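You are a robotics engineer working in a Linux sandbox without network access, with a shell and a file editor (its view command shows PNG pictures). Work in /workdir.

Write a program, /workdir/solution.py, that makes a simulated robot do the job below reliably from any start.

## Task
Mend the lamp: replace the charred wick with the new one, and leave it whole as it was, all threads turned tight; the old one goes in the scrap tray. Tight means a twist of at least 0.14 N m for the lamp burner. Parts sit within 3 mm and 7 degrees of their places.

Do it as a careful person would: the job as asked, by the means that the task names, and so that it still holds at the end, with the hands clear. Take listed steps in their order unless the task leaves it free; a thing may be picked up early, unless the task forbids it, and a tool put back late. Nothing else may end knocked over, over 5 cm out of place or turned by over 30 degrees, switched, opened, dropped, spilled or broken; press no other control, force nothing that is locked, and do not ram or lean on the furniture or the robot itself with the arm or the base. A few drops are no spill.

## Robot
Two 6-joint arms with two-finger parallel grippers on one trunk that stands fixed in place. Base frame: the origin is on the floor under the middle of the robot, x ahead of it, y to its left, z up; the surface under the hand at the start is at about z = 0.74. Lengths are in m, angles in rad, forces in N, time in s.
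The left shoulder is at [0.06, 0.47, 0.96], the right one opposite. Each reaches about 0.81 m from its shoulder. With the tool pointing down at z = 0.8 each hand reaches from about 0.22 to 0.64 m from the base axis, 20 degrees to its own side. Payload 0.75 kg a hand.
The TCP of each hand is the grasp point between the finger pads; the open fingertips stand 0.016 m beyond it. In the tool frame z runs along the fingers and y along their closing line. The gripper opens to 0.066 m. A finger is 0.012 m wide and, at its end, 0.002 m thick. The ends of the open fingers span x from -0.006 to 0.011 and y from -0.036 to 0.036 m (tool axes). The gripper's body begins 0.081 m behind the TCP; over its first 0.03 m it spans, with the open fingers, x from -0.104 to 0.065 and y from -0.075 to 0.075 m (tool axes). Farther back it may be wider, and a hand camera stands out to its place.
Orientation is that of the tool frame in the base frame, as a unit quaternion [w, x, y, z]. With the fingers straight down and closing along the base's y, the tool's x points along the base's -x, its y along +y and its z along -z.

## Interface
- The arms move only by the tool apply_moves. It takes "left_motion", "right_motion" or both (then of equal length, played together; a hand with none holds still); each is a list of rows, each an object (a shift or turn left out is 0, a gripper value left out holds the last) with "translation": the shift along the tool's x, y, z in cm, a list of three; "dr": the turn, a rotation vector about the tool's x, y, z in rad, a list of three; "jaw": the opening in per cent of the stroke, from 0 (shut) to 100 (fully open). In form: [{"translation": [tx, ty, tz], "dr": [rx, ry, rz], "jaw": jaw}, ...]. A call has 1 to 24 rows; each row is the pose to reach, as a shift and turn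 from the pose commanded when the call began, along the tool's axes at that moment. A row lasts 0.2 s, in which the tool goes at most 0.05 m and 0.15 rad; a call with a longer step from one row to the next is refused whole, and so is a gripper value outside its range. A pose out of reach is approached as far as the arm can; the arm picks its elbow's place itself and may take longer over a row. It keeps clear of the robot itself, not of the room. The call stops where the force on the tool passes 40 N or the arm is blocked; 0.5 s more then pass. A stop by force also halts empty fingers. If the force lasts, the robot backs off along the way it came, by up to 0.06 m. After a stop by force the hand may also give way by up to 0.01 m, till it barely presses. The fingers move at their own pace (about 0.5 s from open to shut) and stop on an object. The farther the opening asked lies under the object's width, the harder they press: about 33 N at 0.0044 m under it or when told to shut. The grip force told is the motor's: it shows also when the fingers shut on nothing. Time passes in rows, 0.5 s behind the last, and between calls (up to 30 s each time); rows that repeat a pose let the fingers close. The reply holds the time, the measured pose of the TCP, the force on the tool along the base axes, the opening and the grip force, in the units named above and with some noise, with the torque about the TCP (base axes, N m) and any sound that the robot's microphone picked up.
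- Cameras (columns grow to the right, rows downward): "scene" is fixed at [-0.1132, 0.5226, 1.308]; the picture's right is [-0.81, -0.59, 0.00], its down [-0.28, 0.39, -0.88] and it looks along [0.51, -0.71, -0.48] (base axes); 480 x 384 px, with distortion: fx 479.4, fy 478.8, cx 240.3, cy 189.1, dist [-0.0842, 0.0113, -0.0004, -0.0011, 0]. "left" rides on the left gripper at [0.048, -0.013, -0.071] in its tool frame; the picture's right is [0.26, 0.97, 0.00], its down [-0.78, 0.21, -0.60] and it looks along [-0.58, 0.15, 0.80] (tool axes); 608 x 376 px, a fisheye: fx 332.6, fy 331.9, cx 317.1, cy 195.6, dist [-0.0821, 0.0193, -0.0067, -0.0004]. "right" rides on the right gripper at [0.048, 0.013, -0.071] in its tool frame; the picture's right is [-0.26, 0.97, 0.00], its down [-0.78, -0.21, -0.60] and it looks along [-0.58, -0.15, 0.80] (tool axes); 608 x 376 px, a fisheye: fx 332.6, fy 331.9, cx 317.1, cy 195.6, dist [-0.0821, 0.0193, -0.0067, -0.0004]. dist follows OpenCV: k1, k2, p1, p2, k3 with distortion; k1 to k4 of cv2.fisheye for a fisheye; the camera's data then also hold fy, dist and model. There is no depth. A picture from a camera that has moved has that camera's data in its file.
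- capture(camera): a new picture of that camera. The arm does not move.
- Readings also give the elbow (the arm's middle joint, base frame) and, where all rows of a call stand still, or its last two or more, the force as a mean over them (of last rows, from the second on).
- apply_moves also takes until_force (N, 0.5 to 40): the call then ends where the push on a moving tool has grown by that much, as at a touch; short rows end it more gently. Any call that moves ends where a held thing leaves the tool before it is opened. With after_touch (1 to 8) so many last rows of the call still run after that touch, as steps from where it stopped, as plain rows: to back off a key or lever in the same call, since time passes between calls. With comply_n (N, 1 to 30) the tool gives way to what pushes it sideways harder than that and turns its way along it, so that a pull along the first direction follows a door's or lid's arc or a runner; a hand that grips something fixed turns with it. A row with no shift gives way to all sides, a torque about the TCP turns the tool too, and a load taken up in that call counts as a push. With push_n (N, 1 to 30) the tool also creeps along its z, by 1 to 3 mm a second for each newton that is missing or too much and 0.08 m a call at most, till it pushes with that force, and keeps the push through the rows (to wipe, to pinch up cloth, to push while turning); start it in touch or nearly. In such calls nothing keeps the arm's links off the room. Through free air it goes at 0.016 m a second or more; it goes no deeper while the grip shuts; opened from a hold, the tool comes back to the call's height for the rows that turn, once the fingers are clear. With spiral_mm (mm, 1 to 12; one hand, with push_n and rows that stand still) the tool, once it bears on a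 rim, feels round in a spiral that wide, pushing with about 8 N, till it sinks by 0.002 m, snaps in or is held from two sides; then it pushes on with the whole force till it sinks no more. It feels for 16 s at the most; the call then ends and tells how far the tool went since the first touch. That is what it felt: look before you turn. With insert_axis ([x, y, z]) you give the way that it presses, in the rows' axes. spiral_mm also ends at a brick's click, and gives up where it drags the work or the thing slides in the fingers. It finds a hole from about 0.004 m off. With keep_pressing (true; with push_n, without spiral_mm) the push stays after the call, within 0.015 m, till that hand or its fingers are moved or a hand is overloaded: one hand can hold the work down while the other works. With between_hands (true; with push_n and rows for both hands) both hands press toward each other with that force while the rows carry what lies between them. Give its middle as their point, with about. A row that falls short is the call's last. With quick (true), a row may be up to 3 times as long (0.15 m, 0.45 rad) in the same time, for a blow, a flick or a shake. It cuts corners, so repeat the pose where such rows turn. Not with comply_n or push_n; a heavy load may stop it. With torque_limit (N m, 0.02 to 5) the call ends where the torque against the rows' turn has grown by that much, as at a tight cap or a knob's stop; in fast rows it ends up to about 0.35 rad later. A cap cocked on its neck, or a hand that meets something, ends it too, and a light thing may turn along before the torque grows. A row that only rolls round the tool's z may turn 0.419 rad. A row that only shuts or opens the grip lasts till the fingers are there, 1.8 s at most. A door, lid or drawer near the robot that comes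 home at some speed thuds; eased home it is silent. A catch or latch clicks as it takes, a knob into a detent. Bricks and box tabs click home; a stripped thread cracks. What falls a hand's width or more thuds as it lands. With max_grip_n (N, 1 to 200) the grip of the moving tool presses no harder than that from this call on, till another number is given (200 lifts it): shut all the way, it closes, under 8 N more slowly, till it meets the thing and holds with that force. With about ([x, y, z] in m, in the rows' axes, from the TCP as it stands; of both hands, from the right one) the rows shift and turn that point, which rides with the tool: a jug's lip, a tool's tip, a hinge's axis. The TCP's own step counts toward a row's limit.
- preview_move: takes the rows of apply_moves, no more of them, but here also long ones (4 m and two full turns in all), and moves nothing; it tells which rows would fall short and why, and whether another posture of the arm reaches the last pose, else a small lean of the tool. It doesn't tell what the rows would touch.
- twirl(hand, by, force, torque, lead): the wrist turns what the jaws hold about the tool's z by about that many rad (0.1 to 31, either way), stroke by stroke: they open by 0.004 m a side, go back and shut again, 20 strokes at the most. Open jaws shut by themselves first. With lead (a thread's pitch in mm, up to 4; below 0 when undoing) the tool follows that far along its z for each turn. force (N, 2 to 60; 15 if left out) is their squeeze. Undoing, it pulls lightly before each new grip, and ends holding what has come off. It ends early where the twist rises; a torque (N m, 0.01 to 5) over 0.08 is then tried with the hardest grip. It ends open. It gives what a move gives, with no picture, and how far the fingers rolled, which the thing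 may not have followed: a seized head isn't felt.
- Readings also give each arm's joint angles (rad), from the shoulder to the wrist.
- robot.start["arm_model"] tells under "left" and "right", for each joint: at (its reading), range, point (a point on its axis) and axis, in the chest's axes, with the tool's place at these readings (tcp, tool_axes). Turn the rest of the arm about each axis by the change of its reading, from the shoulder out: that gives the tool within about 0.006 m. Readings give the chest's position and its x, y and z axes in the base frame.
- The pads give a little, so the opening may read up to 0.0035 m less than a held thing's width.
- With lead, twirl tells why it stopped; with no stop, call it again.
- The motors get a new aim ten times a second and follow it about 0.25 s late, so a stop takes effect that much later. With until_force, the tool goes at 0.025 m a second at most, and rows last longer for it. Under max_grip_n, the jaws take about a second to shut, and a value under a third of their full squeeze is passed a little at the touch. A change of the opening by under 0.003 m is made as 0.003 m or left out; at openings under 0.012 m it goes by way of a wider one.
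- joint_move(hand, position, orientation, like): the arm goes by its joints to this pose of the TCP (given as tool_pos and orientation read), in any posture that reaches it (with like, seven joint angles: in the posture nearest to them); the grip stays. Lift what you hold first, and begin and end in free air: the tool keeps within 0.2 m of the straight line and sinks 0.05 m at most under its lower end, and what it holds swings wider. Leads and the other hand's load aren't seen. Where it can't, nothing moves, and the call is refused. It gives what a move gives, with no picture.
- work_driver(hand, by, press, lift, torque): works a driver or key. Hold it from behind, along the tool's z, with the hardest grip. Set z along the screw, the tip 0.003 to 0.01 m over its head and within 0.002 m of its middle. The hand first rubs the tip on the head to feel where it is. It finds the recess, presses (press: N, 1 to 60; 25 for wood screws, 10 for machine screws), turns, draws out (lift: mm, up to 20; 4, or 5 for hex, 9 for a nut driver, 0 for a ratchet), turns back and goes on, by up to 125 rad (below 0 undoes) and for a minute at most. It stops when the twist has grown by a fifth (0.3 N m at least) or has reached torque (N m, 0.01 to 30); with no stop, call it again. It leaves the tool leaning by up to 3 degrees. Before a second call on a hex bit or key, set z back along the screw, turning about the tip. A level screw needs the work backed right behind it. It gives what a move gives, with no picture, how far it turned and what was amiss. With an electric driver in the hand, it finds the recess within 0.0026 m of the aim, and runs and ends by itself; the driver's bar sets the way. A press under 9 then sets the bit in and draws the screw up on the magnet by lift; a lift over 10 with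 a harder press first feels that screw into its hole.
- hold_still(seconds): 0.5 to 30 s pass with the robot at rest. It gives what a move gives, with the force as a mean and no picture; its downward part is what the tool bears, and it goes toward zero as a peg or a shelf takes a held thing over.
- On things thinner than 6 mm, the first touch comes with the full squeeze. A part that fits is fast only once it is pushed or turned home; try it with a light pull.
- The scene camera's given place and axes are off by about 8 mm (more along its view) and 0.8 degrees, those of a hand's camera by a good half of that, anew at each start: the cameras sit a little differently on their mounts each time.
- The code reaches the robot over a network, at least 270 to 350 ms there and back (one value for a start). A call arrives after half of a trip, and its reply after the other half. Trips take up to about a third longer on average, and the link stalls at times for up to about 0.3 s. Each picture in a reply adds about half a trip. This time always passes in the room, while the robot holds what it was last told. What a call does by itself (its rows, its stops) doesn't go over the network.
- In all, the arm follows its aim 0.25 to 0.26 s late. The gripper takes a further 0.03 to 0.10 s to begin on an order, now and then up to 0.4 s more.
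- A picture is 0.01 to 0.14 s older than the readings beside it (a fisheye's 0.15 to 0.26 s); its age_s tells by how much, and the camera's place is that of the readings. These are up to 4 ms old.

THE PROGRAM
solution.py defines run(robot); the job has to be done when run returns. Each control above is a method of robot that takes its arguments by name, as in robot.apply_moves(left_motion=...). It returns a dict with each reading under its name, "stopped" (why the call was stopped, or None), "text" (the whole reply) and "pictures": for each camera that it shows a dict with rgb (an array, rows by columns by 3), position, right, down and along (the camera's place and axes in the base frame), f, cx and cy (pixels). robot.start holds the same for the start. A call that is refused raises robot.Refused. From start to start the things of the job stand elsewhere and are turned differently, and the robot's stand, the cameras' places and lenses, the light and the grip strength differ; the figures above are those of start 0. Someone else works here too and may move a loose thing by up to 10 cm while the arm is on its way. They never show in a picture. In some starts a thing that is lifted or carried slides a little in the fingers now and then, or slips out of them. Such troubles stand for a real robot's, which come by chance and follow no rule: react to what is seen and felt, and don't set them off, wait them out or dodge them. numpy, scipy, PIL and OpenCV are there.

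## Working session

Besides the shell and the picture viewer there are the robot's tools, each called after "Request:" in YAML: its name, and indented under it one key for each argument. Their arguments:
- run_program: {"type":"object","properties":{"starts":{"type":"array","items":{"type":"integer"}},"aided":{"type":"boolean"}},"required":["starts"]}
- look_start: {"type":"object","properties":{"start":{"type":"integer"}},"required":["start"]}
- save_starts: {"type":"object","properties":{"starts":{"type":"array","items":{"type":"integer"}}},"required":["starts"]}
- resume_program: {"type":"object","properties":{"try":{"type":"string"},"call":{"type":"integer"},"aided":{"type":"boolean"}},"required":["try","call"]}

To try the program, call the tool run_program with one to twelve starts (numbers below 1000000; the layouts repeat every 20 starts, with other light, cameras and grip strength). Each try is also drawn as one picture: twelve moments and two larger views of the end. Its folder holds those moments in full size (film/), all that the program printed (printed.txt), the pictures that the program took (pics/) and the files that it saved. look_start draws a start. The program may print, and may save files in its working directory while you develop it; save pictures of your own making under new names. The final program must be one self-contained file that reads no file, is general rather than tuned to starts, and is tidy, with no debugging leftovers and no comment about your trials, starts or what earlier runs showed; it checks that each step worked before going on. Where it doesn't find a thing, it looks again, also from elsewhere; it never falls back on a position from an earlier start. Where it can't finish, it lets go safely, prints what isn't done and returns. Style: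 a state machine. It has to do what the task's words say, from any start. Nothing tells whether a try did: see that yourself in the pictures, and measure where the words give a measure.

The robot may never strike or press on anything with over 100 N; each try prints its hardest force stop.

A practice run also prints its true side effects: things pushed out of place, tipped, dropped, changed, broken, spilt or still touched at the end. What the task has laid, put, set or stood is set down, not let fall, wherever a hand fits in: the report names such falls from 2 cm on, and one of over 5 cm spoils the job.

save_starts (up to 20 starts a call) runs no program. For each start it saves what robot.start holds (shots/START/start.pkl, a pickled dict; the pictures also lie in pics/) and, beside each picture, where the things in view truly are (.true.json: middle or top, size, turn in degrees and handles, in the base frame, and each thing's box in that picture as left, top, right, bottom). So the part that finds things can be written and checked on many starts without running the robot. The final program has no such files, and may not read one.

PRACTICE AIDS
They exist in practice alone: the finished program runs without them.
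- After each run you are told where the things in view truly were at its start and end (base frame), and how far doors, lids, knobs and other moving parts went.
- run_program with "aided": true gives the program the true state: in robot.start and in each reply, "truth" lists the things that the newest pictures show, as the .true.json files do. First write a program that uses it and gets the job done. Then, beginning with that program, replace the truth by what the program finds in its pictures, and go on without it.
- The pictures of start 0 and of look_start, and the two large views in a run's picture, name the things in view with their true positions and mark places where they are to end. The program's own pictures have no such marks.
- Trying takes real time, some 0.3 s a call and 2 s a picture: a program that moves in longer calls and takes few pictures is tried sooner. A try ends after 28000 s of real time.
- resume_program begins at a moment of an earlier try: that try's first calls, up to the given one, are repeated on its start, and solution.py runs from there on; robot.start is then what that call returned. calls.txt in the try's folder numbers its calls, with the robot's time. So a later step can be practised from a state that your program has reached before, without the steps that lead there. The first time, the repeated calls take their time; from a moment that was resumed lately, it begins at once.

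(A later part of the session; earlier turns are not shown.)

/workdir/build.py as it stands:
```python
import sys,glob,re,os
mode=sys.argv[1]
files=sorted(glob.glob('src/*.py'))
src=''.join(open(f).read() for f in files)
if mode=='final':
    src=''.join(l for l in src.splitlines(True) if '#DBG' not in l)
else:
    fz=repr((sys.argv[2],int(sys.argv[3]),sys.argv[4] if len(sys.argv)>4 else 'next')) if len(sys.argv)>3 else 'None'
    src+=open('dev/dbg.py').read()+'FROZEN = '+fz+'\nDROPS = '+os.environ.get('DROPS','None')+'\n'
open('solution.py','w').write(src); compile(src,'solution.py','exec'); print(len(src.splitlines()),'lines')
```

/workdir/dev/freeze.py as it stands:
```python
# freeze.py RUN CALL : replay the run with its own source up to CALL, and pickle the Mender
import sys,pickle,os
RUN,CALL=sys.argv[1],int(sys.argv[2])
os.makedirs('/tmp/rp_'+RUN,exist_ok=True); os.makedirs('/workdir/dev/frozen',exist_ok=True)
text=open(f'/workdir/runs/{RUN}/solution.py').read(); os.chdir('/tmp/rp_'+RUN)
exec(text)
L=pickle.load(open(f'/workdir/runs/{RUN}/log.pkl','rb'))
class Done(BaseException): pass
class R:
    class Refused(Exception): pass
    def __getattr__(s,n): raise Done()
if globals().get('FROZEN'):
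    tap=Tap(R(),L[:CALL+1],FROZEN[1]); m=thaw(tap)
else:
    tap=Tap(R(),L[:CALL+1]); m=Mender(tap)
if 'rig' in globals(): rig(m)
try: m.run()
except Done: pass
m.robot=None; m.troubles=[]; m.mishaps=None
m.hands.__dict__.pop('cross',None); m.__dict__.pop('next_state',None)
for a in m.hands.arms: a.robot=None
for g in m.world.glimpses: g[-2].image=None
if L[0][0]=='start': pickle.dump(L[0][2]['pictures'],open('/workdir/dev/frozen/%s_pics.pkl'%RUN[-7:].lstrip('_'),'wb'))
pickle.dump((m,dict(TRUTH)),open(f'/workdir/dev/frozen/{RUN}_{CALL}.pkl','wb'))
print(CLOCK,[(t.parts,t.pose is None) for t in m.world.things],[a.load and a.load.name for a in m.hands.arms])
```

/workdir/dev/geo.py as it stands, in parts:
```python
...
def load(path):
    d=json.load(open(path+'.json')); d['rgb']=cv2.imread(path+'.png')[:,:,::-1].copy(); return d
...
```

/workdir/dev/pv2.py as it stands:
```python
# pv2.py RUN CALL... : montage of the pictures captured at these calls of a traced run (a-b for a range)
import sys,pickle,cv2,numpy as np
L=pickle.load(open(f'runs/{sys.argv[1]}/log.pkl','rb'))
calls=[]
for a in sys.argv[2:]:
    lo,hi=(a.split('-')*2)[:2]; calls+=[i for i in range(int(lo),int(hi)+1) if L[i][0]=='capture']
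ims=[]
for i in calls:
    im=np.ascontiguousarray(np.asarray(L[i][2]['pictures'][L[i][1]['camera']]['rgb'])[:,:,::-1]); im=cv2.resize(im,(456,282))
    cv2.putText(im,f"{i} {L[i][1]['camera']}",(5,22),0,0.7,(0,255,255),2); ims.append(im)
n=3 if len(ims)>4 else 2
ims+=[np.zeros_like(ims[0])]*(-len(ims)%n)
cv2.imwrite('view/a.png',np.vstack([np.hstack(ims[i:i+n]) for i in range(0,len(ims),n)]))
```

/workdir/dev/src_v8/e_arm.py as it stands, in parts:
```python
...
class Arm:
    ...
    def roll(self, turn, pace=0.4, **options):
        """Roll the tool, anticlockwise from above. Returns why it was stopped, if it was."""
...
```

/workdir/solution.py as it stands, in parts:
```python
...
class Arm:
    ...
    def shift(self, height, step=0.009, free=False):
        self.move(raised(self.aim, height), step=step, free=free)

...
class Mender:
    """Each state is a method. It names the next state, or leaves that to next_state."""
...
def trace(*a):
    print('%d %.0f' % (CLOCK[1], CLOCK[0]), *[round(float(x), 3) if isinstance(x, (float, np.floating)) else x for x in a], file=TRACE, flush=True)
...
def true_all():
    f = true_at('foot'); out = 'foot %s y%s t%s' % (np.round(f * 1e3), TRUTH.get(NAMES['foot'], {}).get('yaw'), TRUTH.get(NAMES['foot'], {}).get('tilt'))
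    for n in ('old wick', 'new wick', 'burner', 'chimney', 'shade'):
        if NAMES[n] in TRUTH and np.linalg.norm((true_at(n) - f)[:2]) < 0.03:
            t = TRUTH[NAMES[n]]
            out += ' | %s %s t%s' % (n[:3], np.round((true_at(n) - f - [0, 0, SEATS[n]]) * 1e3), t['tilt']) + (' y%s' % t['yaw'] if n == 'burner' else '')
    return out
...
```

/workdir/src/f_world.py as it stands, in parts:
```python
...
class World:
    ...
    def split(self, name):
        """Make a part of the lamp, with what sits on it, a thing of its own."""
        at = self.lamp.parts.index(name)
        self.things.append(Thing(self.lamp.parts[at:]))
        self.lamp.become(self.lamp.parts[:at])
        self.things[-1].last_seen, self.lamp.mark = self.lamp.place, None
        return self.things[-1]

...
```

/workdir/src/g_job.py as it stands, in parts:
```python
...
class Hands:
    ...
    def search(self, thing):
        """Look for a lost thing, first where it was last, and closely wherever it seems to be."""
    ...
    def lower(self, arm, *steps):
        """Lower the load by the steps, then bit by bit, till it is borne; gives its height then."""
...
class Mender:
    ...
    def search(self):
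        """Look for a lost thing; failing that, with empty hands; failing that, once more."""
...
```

View /workdir/view/a.png

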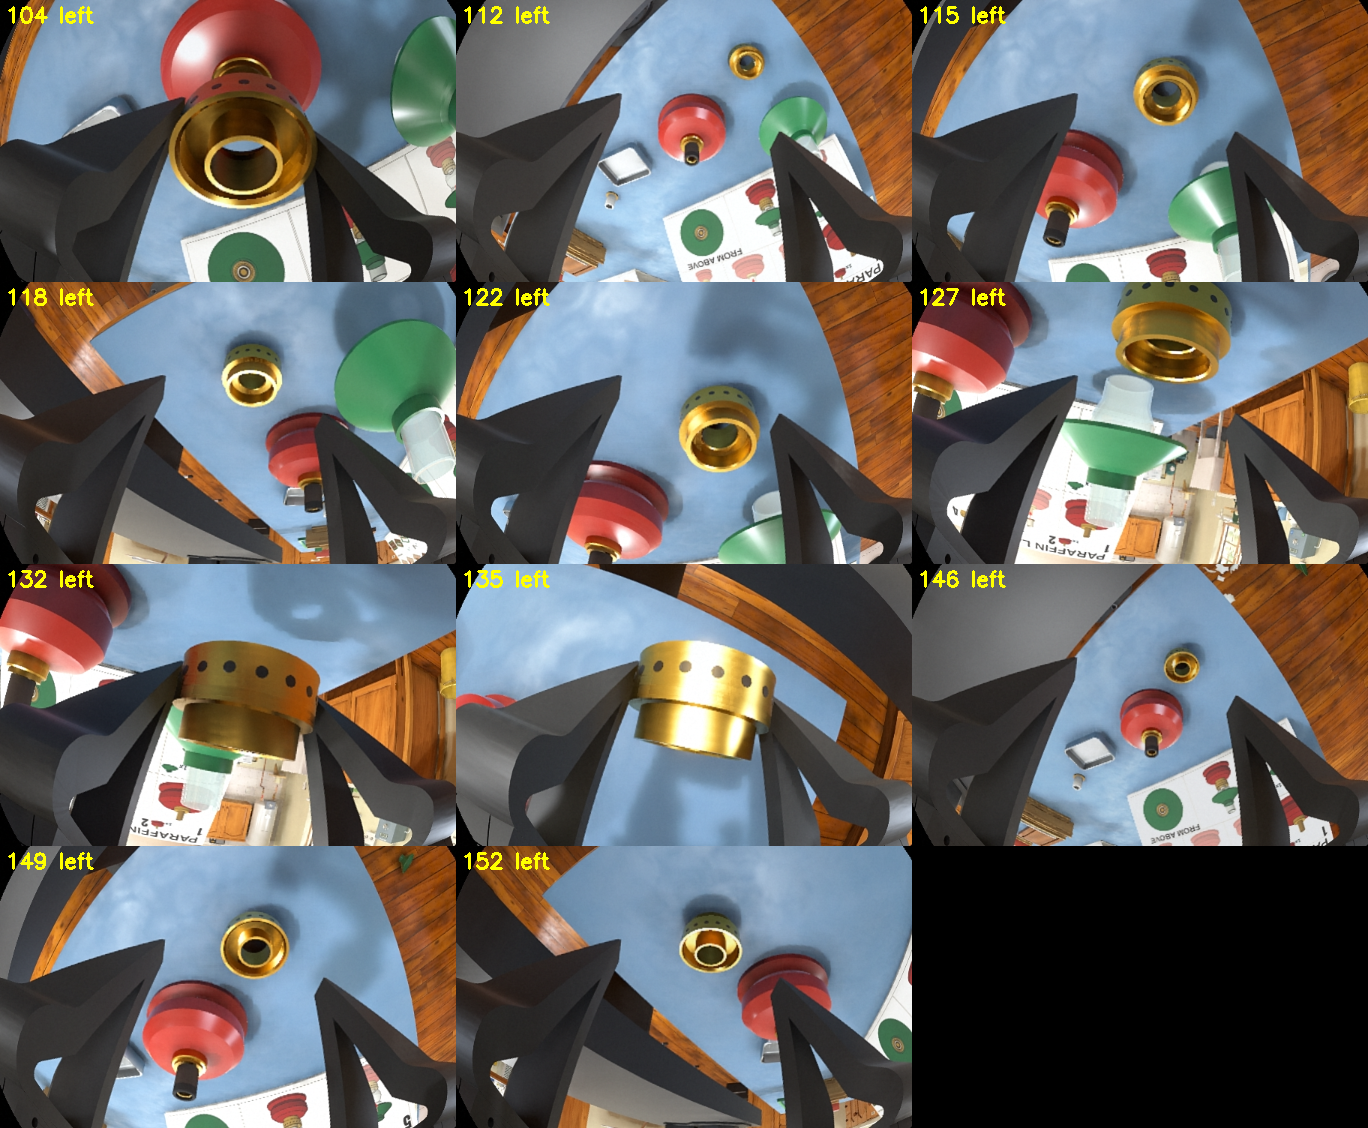

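```bash
cd /workdir && python3 - <<'EOF'
import pickle,numpy as np
from scipy.spatial.transform import Rotation as R
np.set_printoptions(precision=3,suppress=True,linewidth=200)
L=pickle.load(open('runs/041_start136/log.pkl','rb'))
C=np.array([0.456,0.2])
for i in range(122,147):
    n,kw,r=L[i]
    p=np.array(r['left_tool_pos']);A=R.from_quat(np.roll(r['left_orientation'],-1)).as_matrix()
    top=A.T@(np.r_[C,0.866]-p); 
    snd=[l for l in r['text'].splitlines() if 'sound' in l.lower() or 'heard' in l.lower()]
    print(i,n[:5],len(kw.get('left_motion',[])),p,'z',A[:,2],'x',A[:,0],'top in tool',top,'F',np.array(r['left_force']),'elbow',r['left_elbow'],snd, r.get('sound',''))
print(L[134][2]['text'])
print(L[0][2]['arm_model']['left'])
EOF
```

```text
Traceback (most recent call last):
  File "<stdin>", line 8, in <module>
KeyError: 'left_tool_pos'
```

```bash
cd /workdir && python3 - <<'EOF'
import pickle,numpy as np
from scipy.spatial.transform import Rotation as R
np.set_printoptions(precision=3,suppress=True,linewidth=200)
L=pickle.load(open('runs/041_start136/log.pkl','rb'))
C=np.array([0.456,0.2])
for i in range(122,147):
    n,kw,r=L[i]
    if 'left_tool_pos' not in r: continue
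    p=np.array(r['left_tool_pos']);A=R.from_quat(np.roll(r['left_orientation'],-1)).as_matrix()
    top=A.T@(np.r_[C,0.866]-p); 
    snd=[l for l in r['text'].splitlines() if 'sound' in l.lower() or 'heard' in l.lower()]
    print(i,len(kw.get('left_motion',[])),p,'z',A[:,2],'top in tool',top,'F',np.array(r['left_force']),snd)
print(L[134][2].keys())
print(L[0][2]['arm_model']['left'])
EOF
```

```text
123 1 [0.287 0.211 0.814] z [ 0.028 -0.041 -0.999] top in tool [-0.126  0.116 -0.047] F [ 0.3 -2.1  3.2] []
124 14 [0.314 0.188 0.829] z [ 0.672 -0.047 -0.739] top in tool [-0.13   0.012  0.068] F [-1.7  5.2  2.6] []
125 1 [0.314 0.188 0.829] z [ 0.672 -0.045 -0.739] top in tool [-0.13   0.012  0.068] F [-1.5  5.1  3.2] []
126 4 [0.313 0.202 0.798] z [ 0.659 -0.013 -0.752] top in tool [-0.152 -0.006  0.043] F [-0.6 -0.2  3.9] []
128 5 [0.313 0.199 0.755] z [ 0.654 -0.017 -0.756] top in tool [-0.18  -0.005  0.01 ] F [-2.8  3.7  4.2] []
129 1 [0.314 0.198 0.755] z [ 0.654 -0.017 -0.756] top in tool [-0.18  -0.004  0.009] F [-0.4 -1.1 -0.2] []
130 1 [0.314 0.198 0.755] z [ 0.656 -0.022 -0.755] top in tool [-0.18  -0.003  0.01 ] F [ 1.3 -1.1 -0.1] []
131 8 [0.315 0.195 0.799] z [ 0.659 -0.03  -0.752] top in tool [-0.151  0.001  0.042] F [ 2.  -4.7 -6. ] []
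133 24 [0.277 0.172 0.847] z [-0.459 -0.154 -0.875] top in tool [-0.149 -0.014 -0.103] F [-6.1  4.8  1.4] []
134 7 [0.268 0.17  0.803] z [-0.626 -0.179 -0.759] top in tool [-0.102 -0.023 -0.171] F [-1.3  2.   7. ] []
136 5 [0.267 0.167 0.77 ] z [-0.633 -0.179 -0.753] top in tool [-0.08  -0.02  -0.198] F [-3.4  2.1  1.7] []
137 2 [0.27  0.166 0.766] z [-0.624 -0.183 -0.76 ] top in tool [-0.078 -0.02  -0.198] F [-2.4  0.8  1.3] []
138 1 [0.269 0.166 0.764] z [-0.623 -0.184 -0.76 ] top in tool [-0.077 -0.02  -0.2  ] F [-4.1  4.2  5.6] []
139 1 [0.27  0.166 0.763] z [-0.626 -0.188 -0.757] top in tool [-0.075 -0.021 -0.201] F [-2.8  2.2  9.5] []
140 1 [0.27  0.166 0.763] z [-0.626 -0.188 -0.757] top in tool [-0.075 -0.021 -0.201] F [ 0.1 -1.6  0. ] []
141 1 [0.269 0.167 0.763] z [-0.629 -0.183 -0.756] top in tool [-0.075 -0.02  -0.201] F [-2.2  0.3  1.1] []
142 3 [0.265 0.169 0.798] z [-0.639 -0.185 -0.747] top in tool [-0.098 -0.023 -0.179] F [ 4.4 -2.5 -5.8] []
143 24 [0.197 0.211 1.054] z [-0.03  -0.05  -0.998] top in tool [-0.153  0.216  0.181] F [ 4.5 -5.2  2.6] ['heard: crash, thud, thud']
144 2 [0.192 0.214 1.054] z [ 0.013 -0.077 -0.997] top in tool [-0.13   0.227  0.192] F [ 4.2 -5.2  2.2] []
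145 4 [0.202 0.217 1.025] z [ 0.018 -0.042 -0.999] top in tool [-0.137  0.21   0.164] F [-0.2 -1.1  3.3] []
dict_keys(['stopped', 'text', 'time_s', 'left_tool_pos', 'left_orientation', 'left_force', 'left_torque', 'left_gripper_width', 'left_finger_force', 'left_joint angles', 'left_elbow', 'right_tool_pos', 'right_orientation', 'right_force', 'right_torque', 'right_gripper_width', 'right_finger_force', 'right_joint angles', 'right_elbow', "left joints allow a turn about the tool's z of", 'chest position', 'chest axes', 'truth', 'pictures'])
{'at': [0.90897, 0.3084, 0.0, 1.3261, 0.00087, 1.52978, 0.90495], 'range': [[-3.05433, 3.05433], [-1.81514, 1.22173], [0.0, 0.0], [0.03491, 3.10669], [-3.05433, 3.05433], [-1.8326, 2.19911], [-3.05433, 3.05433]], 'point': [[0.06, 0.47, -0.048], [0.06, 0.47, 0.0], [0.06, 0.47, 0.0], [0.1508, 0.3534, 0.2678], [0.2735, 0.1959, 0.255], [0.3348, 0.1172, 0.2487], [0.3333, 0.119, 0.1439]], 'axis': [[0.0, 0.0, -1.0], [0.7889, 0.6145, 0.0], [0.0, 0.0, 0.0], [0.7889, 0.6145, 0.0], [-0.6133, 0.7873, 0.0637], [0.7889, 0.6145, -0.0008], [0.0146, -0.0174, 0.9997]], 'slides': [False, False, False, False, False, False, False], 'tcp': [0.332, 0.1207, 0.049], 'tool_axes': [[-0.9999, 0.0031, 0.0139], [0.0033, 0.9998, 0.0174], [-0.0138, 0.0174, -0.9998]]}
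```

```bash
cd /workdir && python3 - <<'EOF'
import pickle,numpy as np,cv2
from scipy.spatial.transform import Rotation as R
ims=[]
for s in (0,3,5,8,11,16):
    st=pickle.load(open(f'shots/{s}/start.pkl','rb')); c=st['pictures']['scene']
    im=cv2.resize(np.ascontiguousarray(c['rgb'][:,:,::-1]),None,fx=3,fy=3,interpolation=cv2.INTER_CUBIC)
    im=(255*(im/255.)**0.6).astype(np.uint8)
    A=np.array([c['right'],c['down'],c['along']]);K=np.array([[c['f'],0,c['cx']],[0,c['fy'],c['cy']],[0,0,1]])
    def pr(P):
        q=(P-np.array(c['position']))@A.T
        return (cv2.projectPoints(q,np.zeros(3),np.zeros(3),K,np.array(c['dist']))[0][:,0]*3+1).astype(np.int32)
    for h in ('left','right'):
        p=np.array(st[h+'_tool_pos']);M=R.from_quat(np.roll(st[h+'_orientation'],-1)).as_matrix()
        for z,col in ((-0.081,(0,255,0)),(-0.111,(0,255,255)),(-0.16,(0,0,255)),(-0.2,(255,0,255))):
            P=np.array([(-0.104,-0.075,z),(-0.104,0.075,z),(0.065,0.075,z),(0.065,-0.075,z)])@M.T+p
            cv2.polylines(im,[pr(P)],True,col,1)
    ims.append(im[:520,:1440])
cv2.imwrite('view/a.png',np.vstack([ims[0],ims[2],ims[5]]))
EOF
```

```text
(no output)
```

View /workdir/view/a.png

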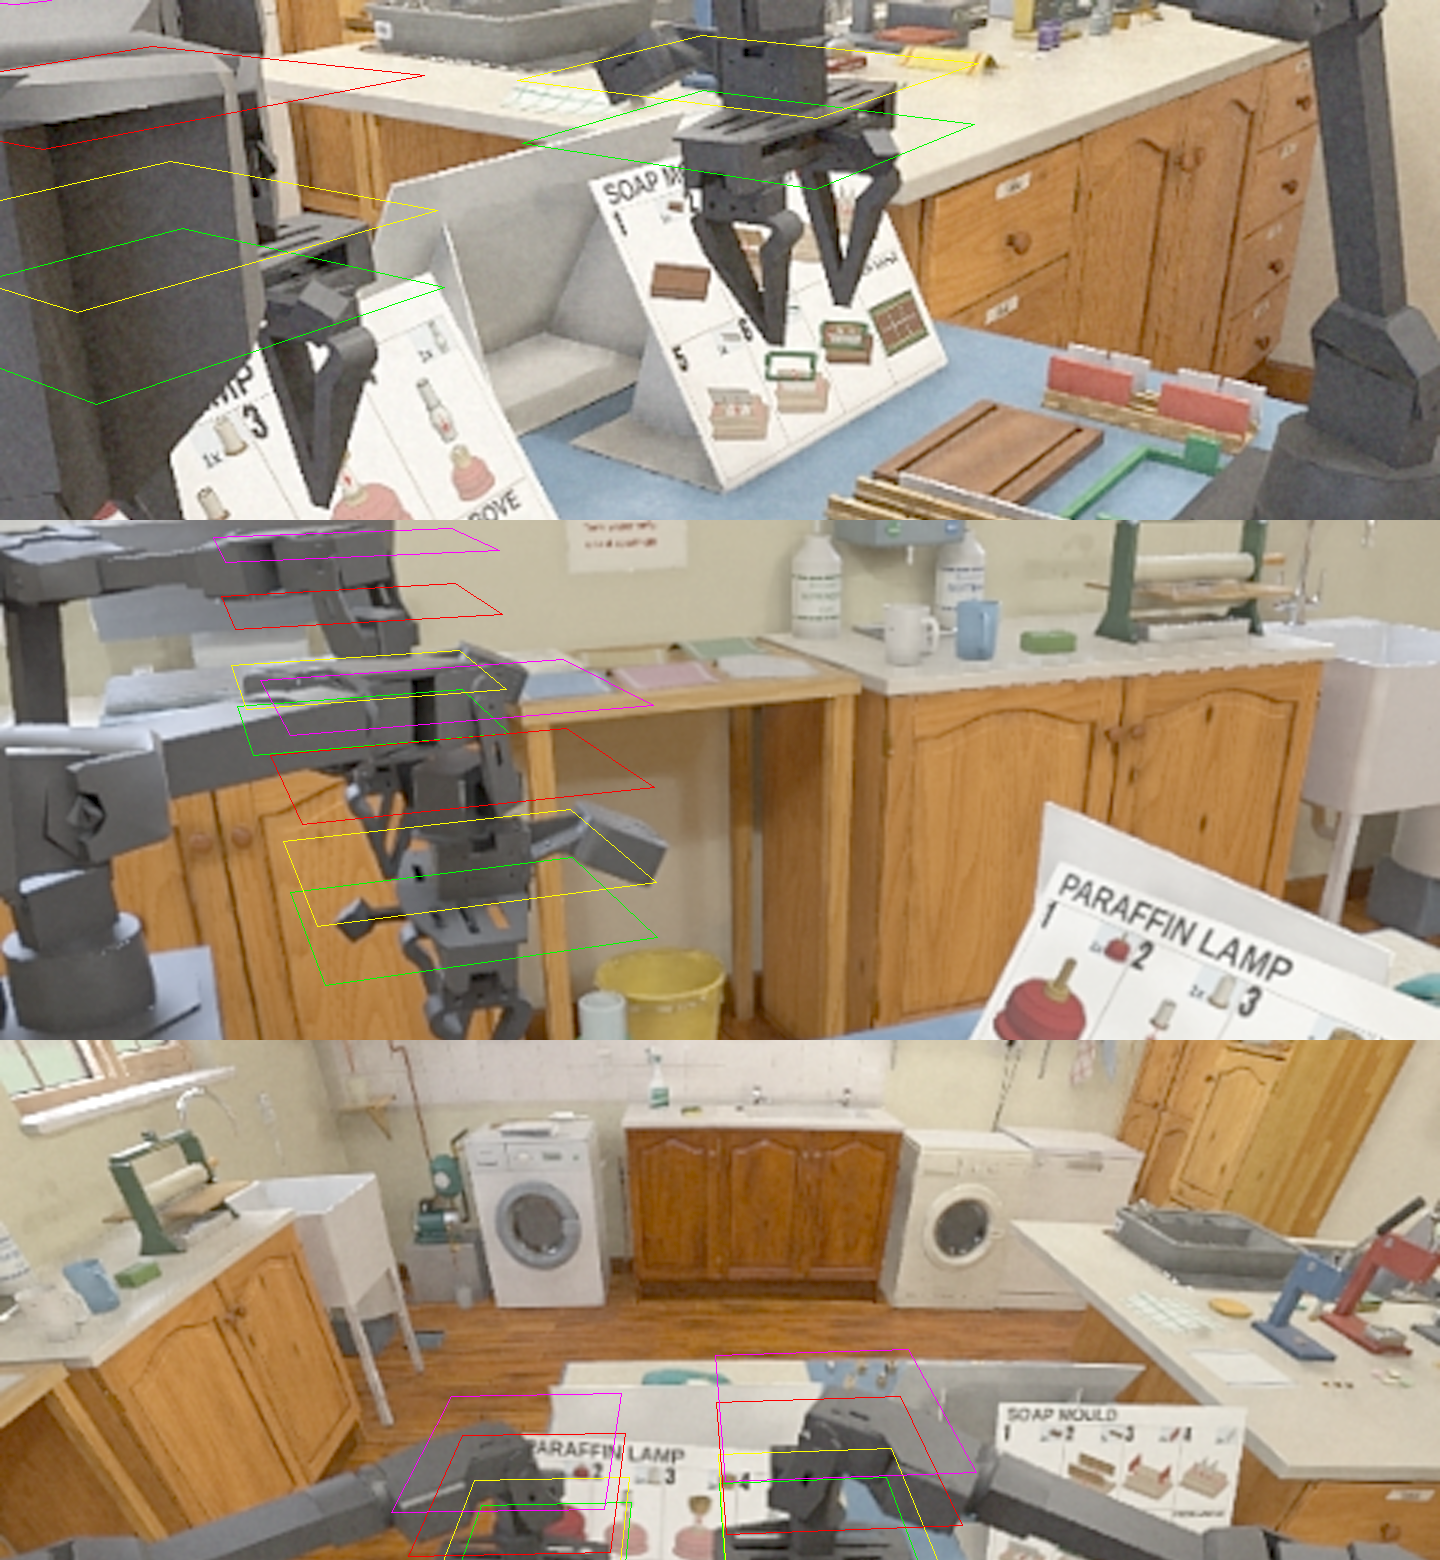

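```bash
cd /workdir && awk '/STATE take_off_burner/{f=1} f' runs/041_start137/trace.txt | grep -v "settle\|stance burner\|hint" | cut -c1-300 | head -48; python3 dev/pv2.py 041_start137 88-125
```

```text
42 78 STATE take_off_burner
46 84   seen l foot 0.355 moved [-0.18  0.06] res [ 0.06  0.02 -0.19] [-0.1  -0.07] err [ 0.64 -3.94] mark 4
47 88   idle twist -0.104
55 98   seen l foot 0.352 moved [-1.43  0.04] res [-0.1  -0.02 -0.1 ] [0.02 0.07] err [-0.78 -3.9 ] mark 4
55 98   hover miss [0.49 0.26 0.29] [-0.13  0.14  0.5 ]
58 103 closed burner 0.05 [ 1.34 -0.4   1.26] [ 1.4  -0.21  0.86] lift 0.2 foot [360.  70. 740.] y-90.0 t0 | old [0. 0. 0.] t0 | bur [0. 0. 0.] t0 y-90.0
59 107 stroke 0.148 1.5 [-0.9  -1.18  1.34] foot [360.  70. 740.] y-90.0 t0 | old [0. 0. 0.] t0 | bur [0. 0. 2.] t0 y-169.0
63 115   idle twist -0.097
69 122   seen l foot 0.36 moved [-0.25  0.09] res [-0.09 -0.03 -0.29] [0.02 0.03] err [-1.03 -3.81] mark 4
69 122   hover miss [-0.    0.12 -0.02] [-0.09  0.08  0.46]
72 127 closed burner 0.05 [ 1.2  -0.74  0.47] [ 2.12 -0.69 -0.41] lift 0.0 foot [360.  70. 740.] y-90.0 t0 | old [0. 0. 0.] t0 | bur [0. 0. 2.] t0 y-169.0
73 132 stroke 0.112 0.0 [-1.54 -1.12  1.27] foot [360.  70. 740.] y-90.0 t0 | old [0. 0. 0.] t0 | bur [0. 0. 3.] t0 y119.0
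77 139   idle twist -0.107
83 146   seen l foot 0.359 moved [-0.11  0.07] res [-0.12  0.04 -0.16] [-0.01  0.01] err [-1.14 -3.73] mark 4
83 146   hover miss [ 0.58 -0.16  0.42] [0.09 0.24 0.22]
86 151 closed burner 0.051 [0.44 0.87 0.51] [-0.55  0.17  0.37] lift 1.1 foot [360.  70. 740.] y-90.0 t0 | old [0. 0. 0.] t0 | bur [0. 0. 3.] t0 y118.0
87 156 stroke 0.16 0.2 [0.83 1.73 0.97] foot [360.  71. 740.] y-89.0 t0 | old [0. 0. 0.] t0 | bur [0. 0. 4.] t0 y45.0
91 163   idle twist -0.082
101 176   seen l foot 0.352 moved [-0.17  0.26] res [-0.24  0.97  0.11] [-0.05  0.16] err [-1.31 -4.48] mark 4
101 176   hover miss [ 0.27 -0.48  1.12] [0.16 0.28 0.34]
104 181 closed burner 0.05 [ 0.23 -0.13 -1.36] [ 1.04  0.29 -1.35] lift 0.9 foot [360.  71. 740.] y-89.0 t0 | old [0. 0. 0.] t0 | bur [-1.  0.  4.] t0 y45.0
107 185   in hand burner 0.272 10 [-1.83  0.3  26.75] [ 0.6  -0.24] moved [-1.09  1.24  0.03] w 0.05
107 185   left behind 0.386 [ 1.33  0.7  -0.22]
108 189   stopped: stopped in row 4 (left hand): the held thing left the tool; the commanded pose is now the measured one
108 189 TROUBLE stopped in row 4 (left hand): the held thing left the tool; the commanded pose is now the measured one foot [360.  71. 740.] y-89.0 t0 | old [-1.  1.  0.] t0 | bur [0. 0. 4.] t0 y-171.0 foot [360.  71. 740.] t0 | old wick [359.  72. 802.] t0 | new wick [239.  38. 740.] t0 | burner [3
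108 189 STATE recover
111 193 STATE search
115 198   on lamp burner 0.362 [0.64 1.08 0.44] 0.126 foot [360.  71. 740.] y-89.0 t0 | old [-1.  1.  0.] t0 | bur [0. 0. 4.] t0 y-171.0
115 198 STATE take_off_burner
119 203   seen l foot 0.333 moved [1.14 1.01] res [ 0.02  0.03 -0.04] [-0.03 -0.07] err [-0.18 -3.47] mark 5
120 206   idle twist -0.105
128 216   seen l foot 0.349 moved [-0.91 -0.1 ] res [ 0.02 -0.02  0.33] [-0.09  0.05] err [-1.09 -3.57] mark 5
128 216   hover miss [-0.21 -0.64  0.56] [-0.42 -0.17  0.48]
131 221 closed burner 0.051 [ 0.89 -0.43 -0.67] [ 0.45  0.02 -1.4 ] lift 0.4 foot [360.  71. 740.] y-89.0 t0 | old [-1.  1.  0.] t0 | bur [0. 0. 4.] t0 y-172.0
132 224   stopped: stopped in row 8 (left hand): the held thing left the tool; the commanded pose is now the measured one
134 226   in hand burner 0.102 10 [-18.3    4.63  28.18] [ 5.39 -0.37] moved [-12.94   1.21   1.29] w 0.0
134 226 TROUBLE the burner is not to be seen in the fingers foot [363.  45. 740.] y-63.0 t0 | old [0. 0. 0.] t0 | bur [0. 0. 4.] t0 y-158.0 foot [363.  45. 740.] t0 | old wick [363.  45. 802.] t0 | new wick [239.  38. 740.] t0 | burner [363.  45. 798.] t0 | chimney [491. 158. 740.] t0 | shade [491. 
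134 226 STATE recover
137 230 STATE search
141 236   on lamp burner 0.07 [-6.04 -6.22  8.72] 1.768 foot [363.  45. 740.] y-63.0 t0 | old [0. 0. 0.] t0 | bur [0. 0. 4.] t0 y-158.0
266 641 TROUBLE the burner is nowhere to be seen foot [363.  45. 740.] y-63.0 t0 | old [0. 0. 0.] t0 | bur [0. 0. 4.] t0 y-158.0 foot [363.  45. 740.] t0 | old wick [363.  45. 802.] t0 | new wick [239.  38. 740.] t0 | burner [363.  45. 798.] t0 | chimney [491. 158. 740.] t0 | shade [491. 158. 790.] 
266 641 STATE recover
269 649 STATE search
274 664   on lamp burner 0.103 [-8.6  -8.94 19.66] 5.498 foot [363.  45. 740.] y-63.0 t0 | old [0. 0. 0.] t0 | bur [0. 0. 4.] t0 y-158.0
418 1146 STATE give_up
423 1164 END foot [363.  45. 740.] y-63.0 t0 | old [0. 0. 0.] t0 | bur [0. 0. 4.] t0 y-158.0 foot [363.  45. 740.] t0 | old wick [363.  45. 802.] t0 | new wick [239.  38. 740.] t0 | burner [363.  45. 798.] t0 | chimney [491. 158. 740.] t0 | shade [491. 158. 790.] t0 | tray [ 386. -121.  740.] t0
```

View /workdir/view/a.png

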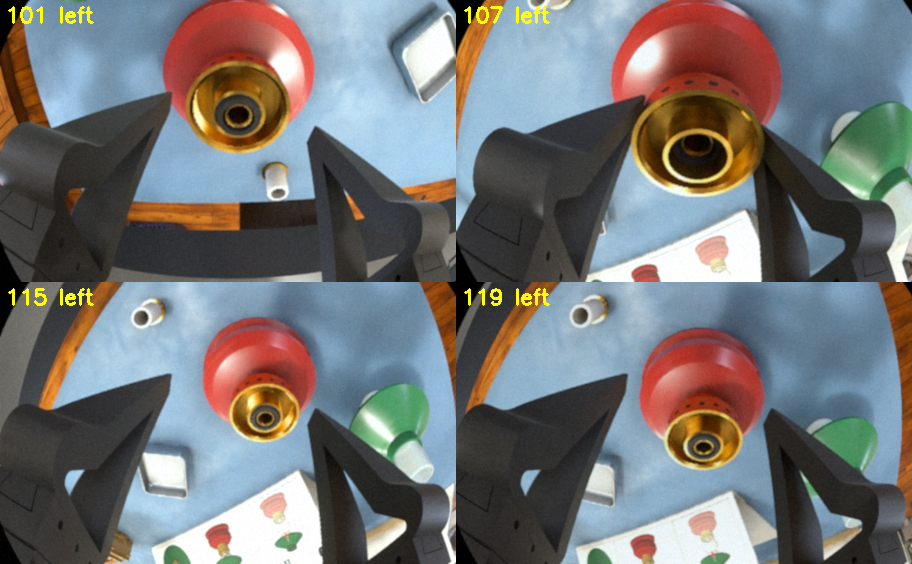

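```bash
cd /workdir && python3 - <<'EOF'
import pickle
L=pickle.load(open('runs/041_start137/log.pkl','rb'))
for i in (105,106,108,132,133):
    r=L[i][2]; print(i,len(L[i][1]['left_motion']),r['left_force'],r['left_torque'],r['left_gripper_width'],r['left_finger_force'],r['left_tool_pos'],[l for l in r['text'].splitlines() if 'heard' in l or 'stopped' in l])
EOF
python3 dev/freeze.py 041_start137 131 && python3 build.py dev 041_start137 131 exp && cat >> solution.py <<'EOF'
def exp(self):
    arm = self.hands.arms[0]
    for i in range(12):
        s = arm.roll(0.1, 0.3)
        trace('roll', arm.yaw, s, 'twist', arm.twist, 'lift', arm.lift, 'w', arm.width, true_all())
    for i in range(4):
        arm.shift(0.006); arm.robot.capture(camera='left')
        trace('up', 'lift', arm.lift, 'w', arm.width, true_all())
    raise SystemExit
Mender.exp = exp
EOF
```

```text
105 11 [-2.5, 3.0, -0.1] [-0.1, 0.05, -0.12] 0.0502 19.7 [0.3612, 0.0716, 0.8236] []
106 3 [-0.1, 0.3, -5.2] [-0.13, -0.01, -0.09] 0.0502 19.5 [0.3614, 0.072, 0.8334] []
108 4 [0.2, -0.7, 0.1] [0.0, -0.05, -0.03] 0.0163 0.0 [0.362, 0.0711, 0.8595] ['stopped in row 4 (left hand): the held thing left the tool; the commanded pose is now the measured one']
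132 11 [-2.4, 6.0, 5.3] [-0.17, -0.15, -0.05] 0.0187 12.2 [0.3565, 0.075, 0.8242] ['stopped in row 8 (left hand): the held thing left the tool; the commanded pose is now the measured one']
133 3 [0.7, 1.4, -4.9] [-0.04, -0.08, -0.02] 0.0 25.7 [0.358, 0.0752, 0.8344] []
take_off_burner: stopped in row 4 (left hand): the held thing left the tool; the commanded pose is now the measured one
[221.0, 131, 0] [(['foot', 'old wick', 'burner'], False), (['new wick'], False), (['tray'], False), (['chimney', 'shade'], False)] [None, None]
2020 lines
```

Request:
resume_program:
  try: "041_start137"
  call: 131
  aided: true

```text
start 137: the program ran to its end; ended at 244 s after 20 calls; force stops 0; side effects: lamp burner is still touched; picture: runs/042_start137/film.png
truly, at the start (base frame, m): new wick middle [0.239, 0.038, 0.756], turned 151.0 degrees; lamp chimney middle [0.36, 0.07, 0.872], turned -90.0 degrees; lamp shade middle [0.36, 0.07, 0.88], turned -90.0 degrees; lamp burner middle [0.36, 0.07, 0.81], turned -90.0 degrees; lamp scrap top [0.386, -0.121, 0.744], turned -48.0 degrees; scrap tray middle [0.386, -0.121, 0.751], turned -48.0 degrees; paraffin lamp foot middle [0.36, 0.07, 0.786], turned -90.0 degrees; leaflet middle [0.62, -0.185, 0.873], turned -87.0 degrees; mould side middle [0.39, -0.418, 0.773], turned 180.0 degrees; mould side middle [0.39, -0.462, 0.773], turned 180.0 degrees
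truly, at the end (base frame, m): new wick middle [0.239, 0.038, 0.756], turned 151.0 degrees; lamp chimney middle [0.491, 0.158, 0.803], turned -73.0 degrees; lamp shade middle [0.491, 0.158, 0.811], turned -73.0 degrees; lamp burner middle [0.359, 0.071, 0.836], turned -112.0 degrees; charred wick middle [0.359, 0.071, 0.818], turned -88.0 degrees; lamp scrap top [0.386, -0.121, 0.744], turned -48.0 degrees; paraffin lamp foot middle [0.36, 0.071, 0.786], turned -89.0 degrees; scrap tray middle [0.386, -0.121, 0.751], turned -48.0 degrees; mould side middle [0.39, -0.418, 0.773], turned 180.0 degrees; mould side middle [0.39, -0.462, 0.773], turned 180.0 degrees; long divider middle [0.39, -0.509, 0.77], turned 0.0 degrees; leaflet middle [0.62, -0.185, 0.873], turned -87.0 degrees; clamping frame middle [0.302, -0.68, 0.757], turned -90.0 degrees; mould base middle [0.47, -0.68, 0.748], turned -90.0 degrees
```

```bash
cd /workdir && cut -c1-220 $(ls -d runs/* | tail -1)/trace.txt
```

```text
131 221 STATE exp
132 222 roll -2.415 None twist 0.451 lift -0.7 w 0.051 foot [360.  71. 740.] y-89.0 t0 | old [-1.  1.  0.] t0 | bur [0. 0. 4.] t0 y-170.0
133 224 roll -2.315 None twist 0.304 lift -0.3 w 0.05 foot [360.  71. 740.] y-89.0 t0 | old [-1.  1.  0.] t0 | bur [0. 0. 4.] t0 y-170.0
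134 225 roll -2.215 None twist 0.106 lift 0.4 w 0.05 foot [360.  71. 740.] y-89.0 t0 | old [-1.  1.  0.] t0 | bur [-1.  0.  4.] t0 y-164.0
135 227 roll -2.115 None twist 0.097 lift -0.2 w 0.05 foot [360.  71. 740.] y-89.0 t0 | old [-1.  1.  0.] t0 | bur [0. 1. 4.] t0 y-158.0
136 228 roll -2.015 None twist 0.13 lift 0.7 w 0.05 foot [360.  71. 740.] y-89.0 t0 | old [-1.  1.  0.] t0 | bur [0. 0. 4.] t0 y-152.0
137 230 roll -1.915 None twist 0.137 lift 0.7 w 0.05 foot [360.  71. 740.] y-89.0 t0 | old [-1.  1.  0.] t0 | bur [0. 0. 4.] t0 y-147.0
138 231 roll -1.815 None twist 0.071 lift 1.6 w 0.05 foot [360.  71. 740.] y-89.0 t0 | old [-1.  1.  0.] t0 | bur [0. 0. 4.] t0 y-141.0
139 232 roll -1.715 None twist 0.123 lift 0.6 w 0.05 foot [360.  71. 740.] y-89.0 t0 | old [-1.  1.  0.] t0 | bur [-1.  1.  4.] t0 y-135.0
140 234 roll -1.615 None twist 0.119 lift 0.4 w 0.05 foot [360.  71. 740.] y-89.0 t0 | old [-1.  1.  0.] t0 | bur [0. 0. 4.] t0 y-129.0
141 235 roll -1.515 None twist 0.114 lift 0.2 w 0.05 foot [360.  71. 740.] y-89.0 t0 | old [-1.  1.  0.] t0 | bur [0. 0. 4.] t0 y-124.0
142 237 roll -1.415 None twist 0.14 lift 0.4 w 0.05 foot [360.  71. 740.] y-89.0 t0 | old [-1.  1.  0.] t0 | bur [0. 0. 4.] t0 y-118.0
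143 238 roll -1.315 None twist 0.136 lift -0.7 w 0.05 foot [360.  71. 740.] y-89.0 t0 | old [-1.  1.  0.] t0 | bur [0. 0. 4.] t0 y-112.0
145 239 up lift -5.8 w 0.05 foot [360.  71. 740.] y-89.0 t0 | old [-1.  0.  0.] t0 | bur [-1.  0.  8.] t0 y-112.0
147 241 up lift -6.0 w 0.05 foot [360.  71. 740.] y-89.0 t0 | old [-1.  0.  0.] t0 | bur [-1.  0. 13.] t0 y-112.0
149 242 up lift -5.4 w 0.05 foot [360.  71. 740.] y-89.0 t0 | old [-1.  0.  0.] t0 | bur [-1.  0. 20.] t0 y-112.0
151 244 up lift -5.7 w 0.05 foot [360.  71. 740.] y-89.0 t0 | old [-1.  0.  0.] t0 | bur [-1.  0. 26.] t0 y-112.0
151 244 END foot [360.  71. 740.] y-89.0 t0 | old [-1.  0.  0.] t0 | bur [-1.  0. 26.] t0 y-112.0 foot [360.  71. 740.] t0 | old wick [359.  71. 802.] t0 | new wick [239.  38. 740.] t0 | burner [359.  71. 820.] t0 | chim
```

```bash
cd /workdir && python3 - <<'EOF'
import glob,re
n=0
for d in sorted(glob.glob('runs/0*')):
    if int(d[5:8])<16: continue
    try: L=open(d+'/trace.txt').read().splitlines()
    except OSError: L=None
    if L is None:
        P=open(d+'/printed.txt').read().splitlines(); n+=1
        for l in P:
            if 'left the tool' in l or 'in the fingers' in l: print(d[5:],'(final)',l[:90])
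        continue
    if not L or not L[0].startswith('0 0') or any('RIG' in l for l in L[:3]): continue
    n+=1; held=None; st=None; last=None
    for l in L:
        if 'STATE' in l: st=l.split()[-1]
        m=re.search(r'closed (.*?) 0\.',l)
        if m: held=m[1]; last=None
        if 'stopped:' in l and 'left the tool' in l: print(d[5:],l.split()[0],st,held,'OUT')
        m=re.search(r"in hand (.*?) ([0-9.]+) (\d+) \[(.*?)\] \[(.*?)\] moved \[(.*?)\]",l)
        if m:
            mv=[float(x) for x in m[6].split()]
            if last and max(map(abs,mv))>2.5: print(d[5:],l.split()[0],st,m[1],'slid',mv)
            last=1
print(n,'runs')
EOF
```

```text
019_start30 112 set_aside burner OUT
019_start33 566 fit_new_wick new wick slid [4.04, 0.04, -5.72]
019_start37 114 set_aside burner slid [1.26, 0.01, -12.09]
022_start53 43 move_chimney chimney OUT
034_start115 (final) fit_burner: stopped in row 4 (left hand): the held thing left the tool; the commanded pose
034_start118 (final) set_aside: stopped in row 16 (left hand): the held thing left the tool; the commanded pose
035_start115 445 tighten_burner burner OUT
041_start132 303 fit_burner burner slid [1.23, -0.11, 2.79]
041_start135 230 fit_new_wick new wick slid [1.25, 0.07, 3.21]
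041_start135 321 fit_burner burner slid [1.24, 0.03, 3.88]
041_start136 105 set_aside burner OUT
041_start137 108 take_off_burner burner OUT
041_start137 132 take_off_burner burner OUT
70 runs
```

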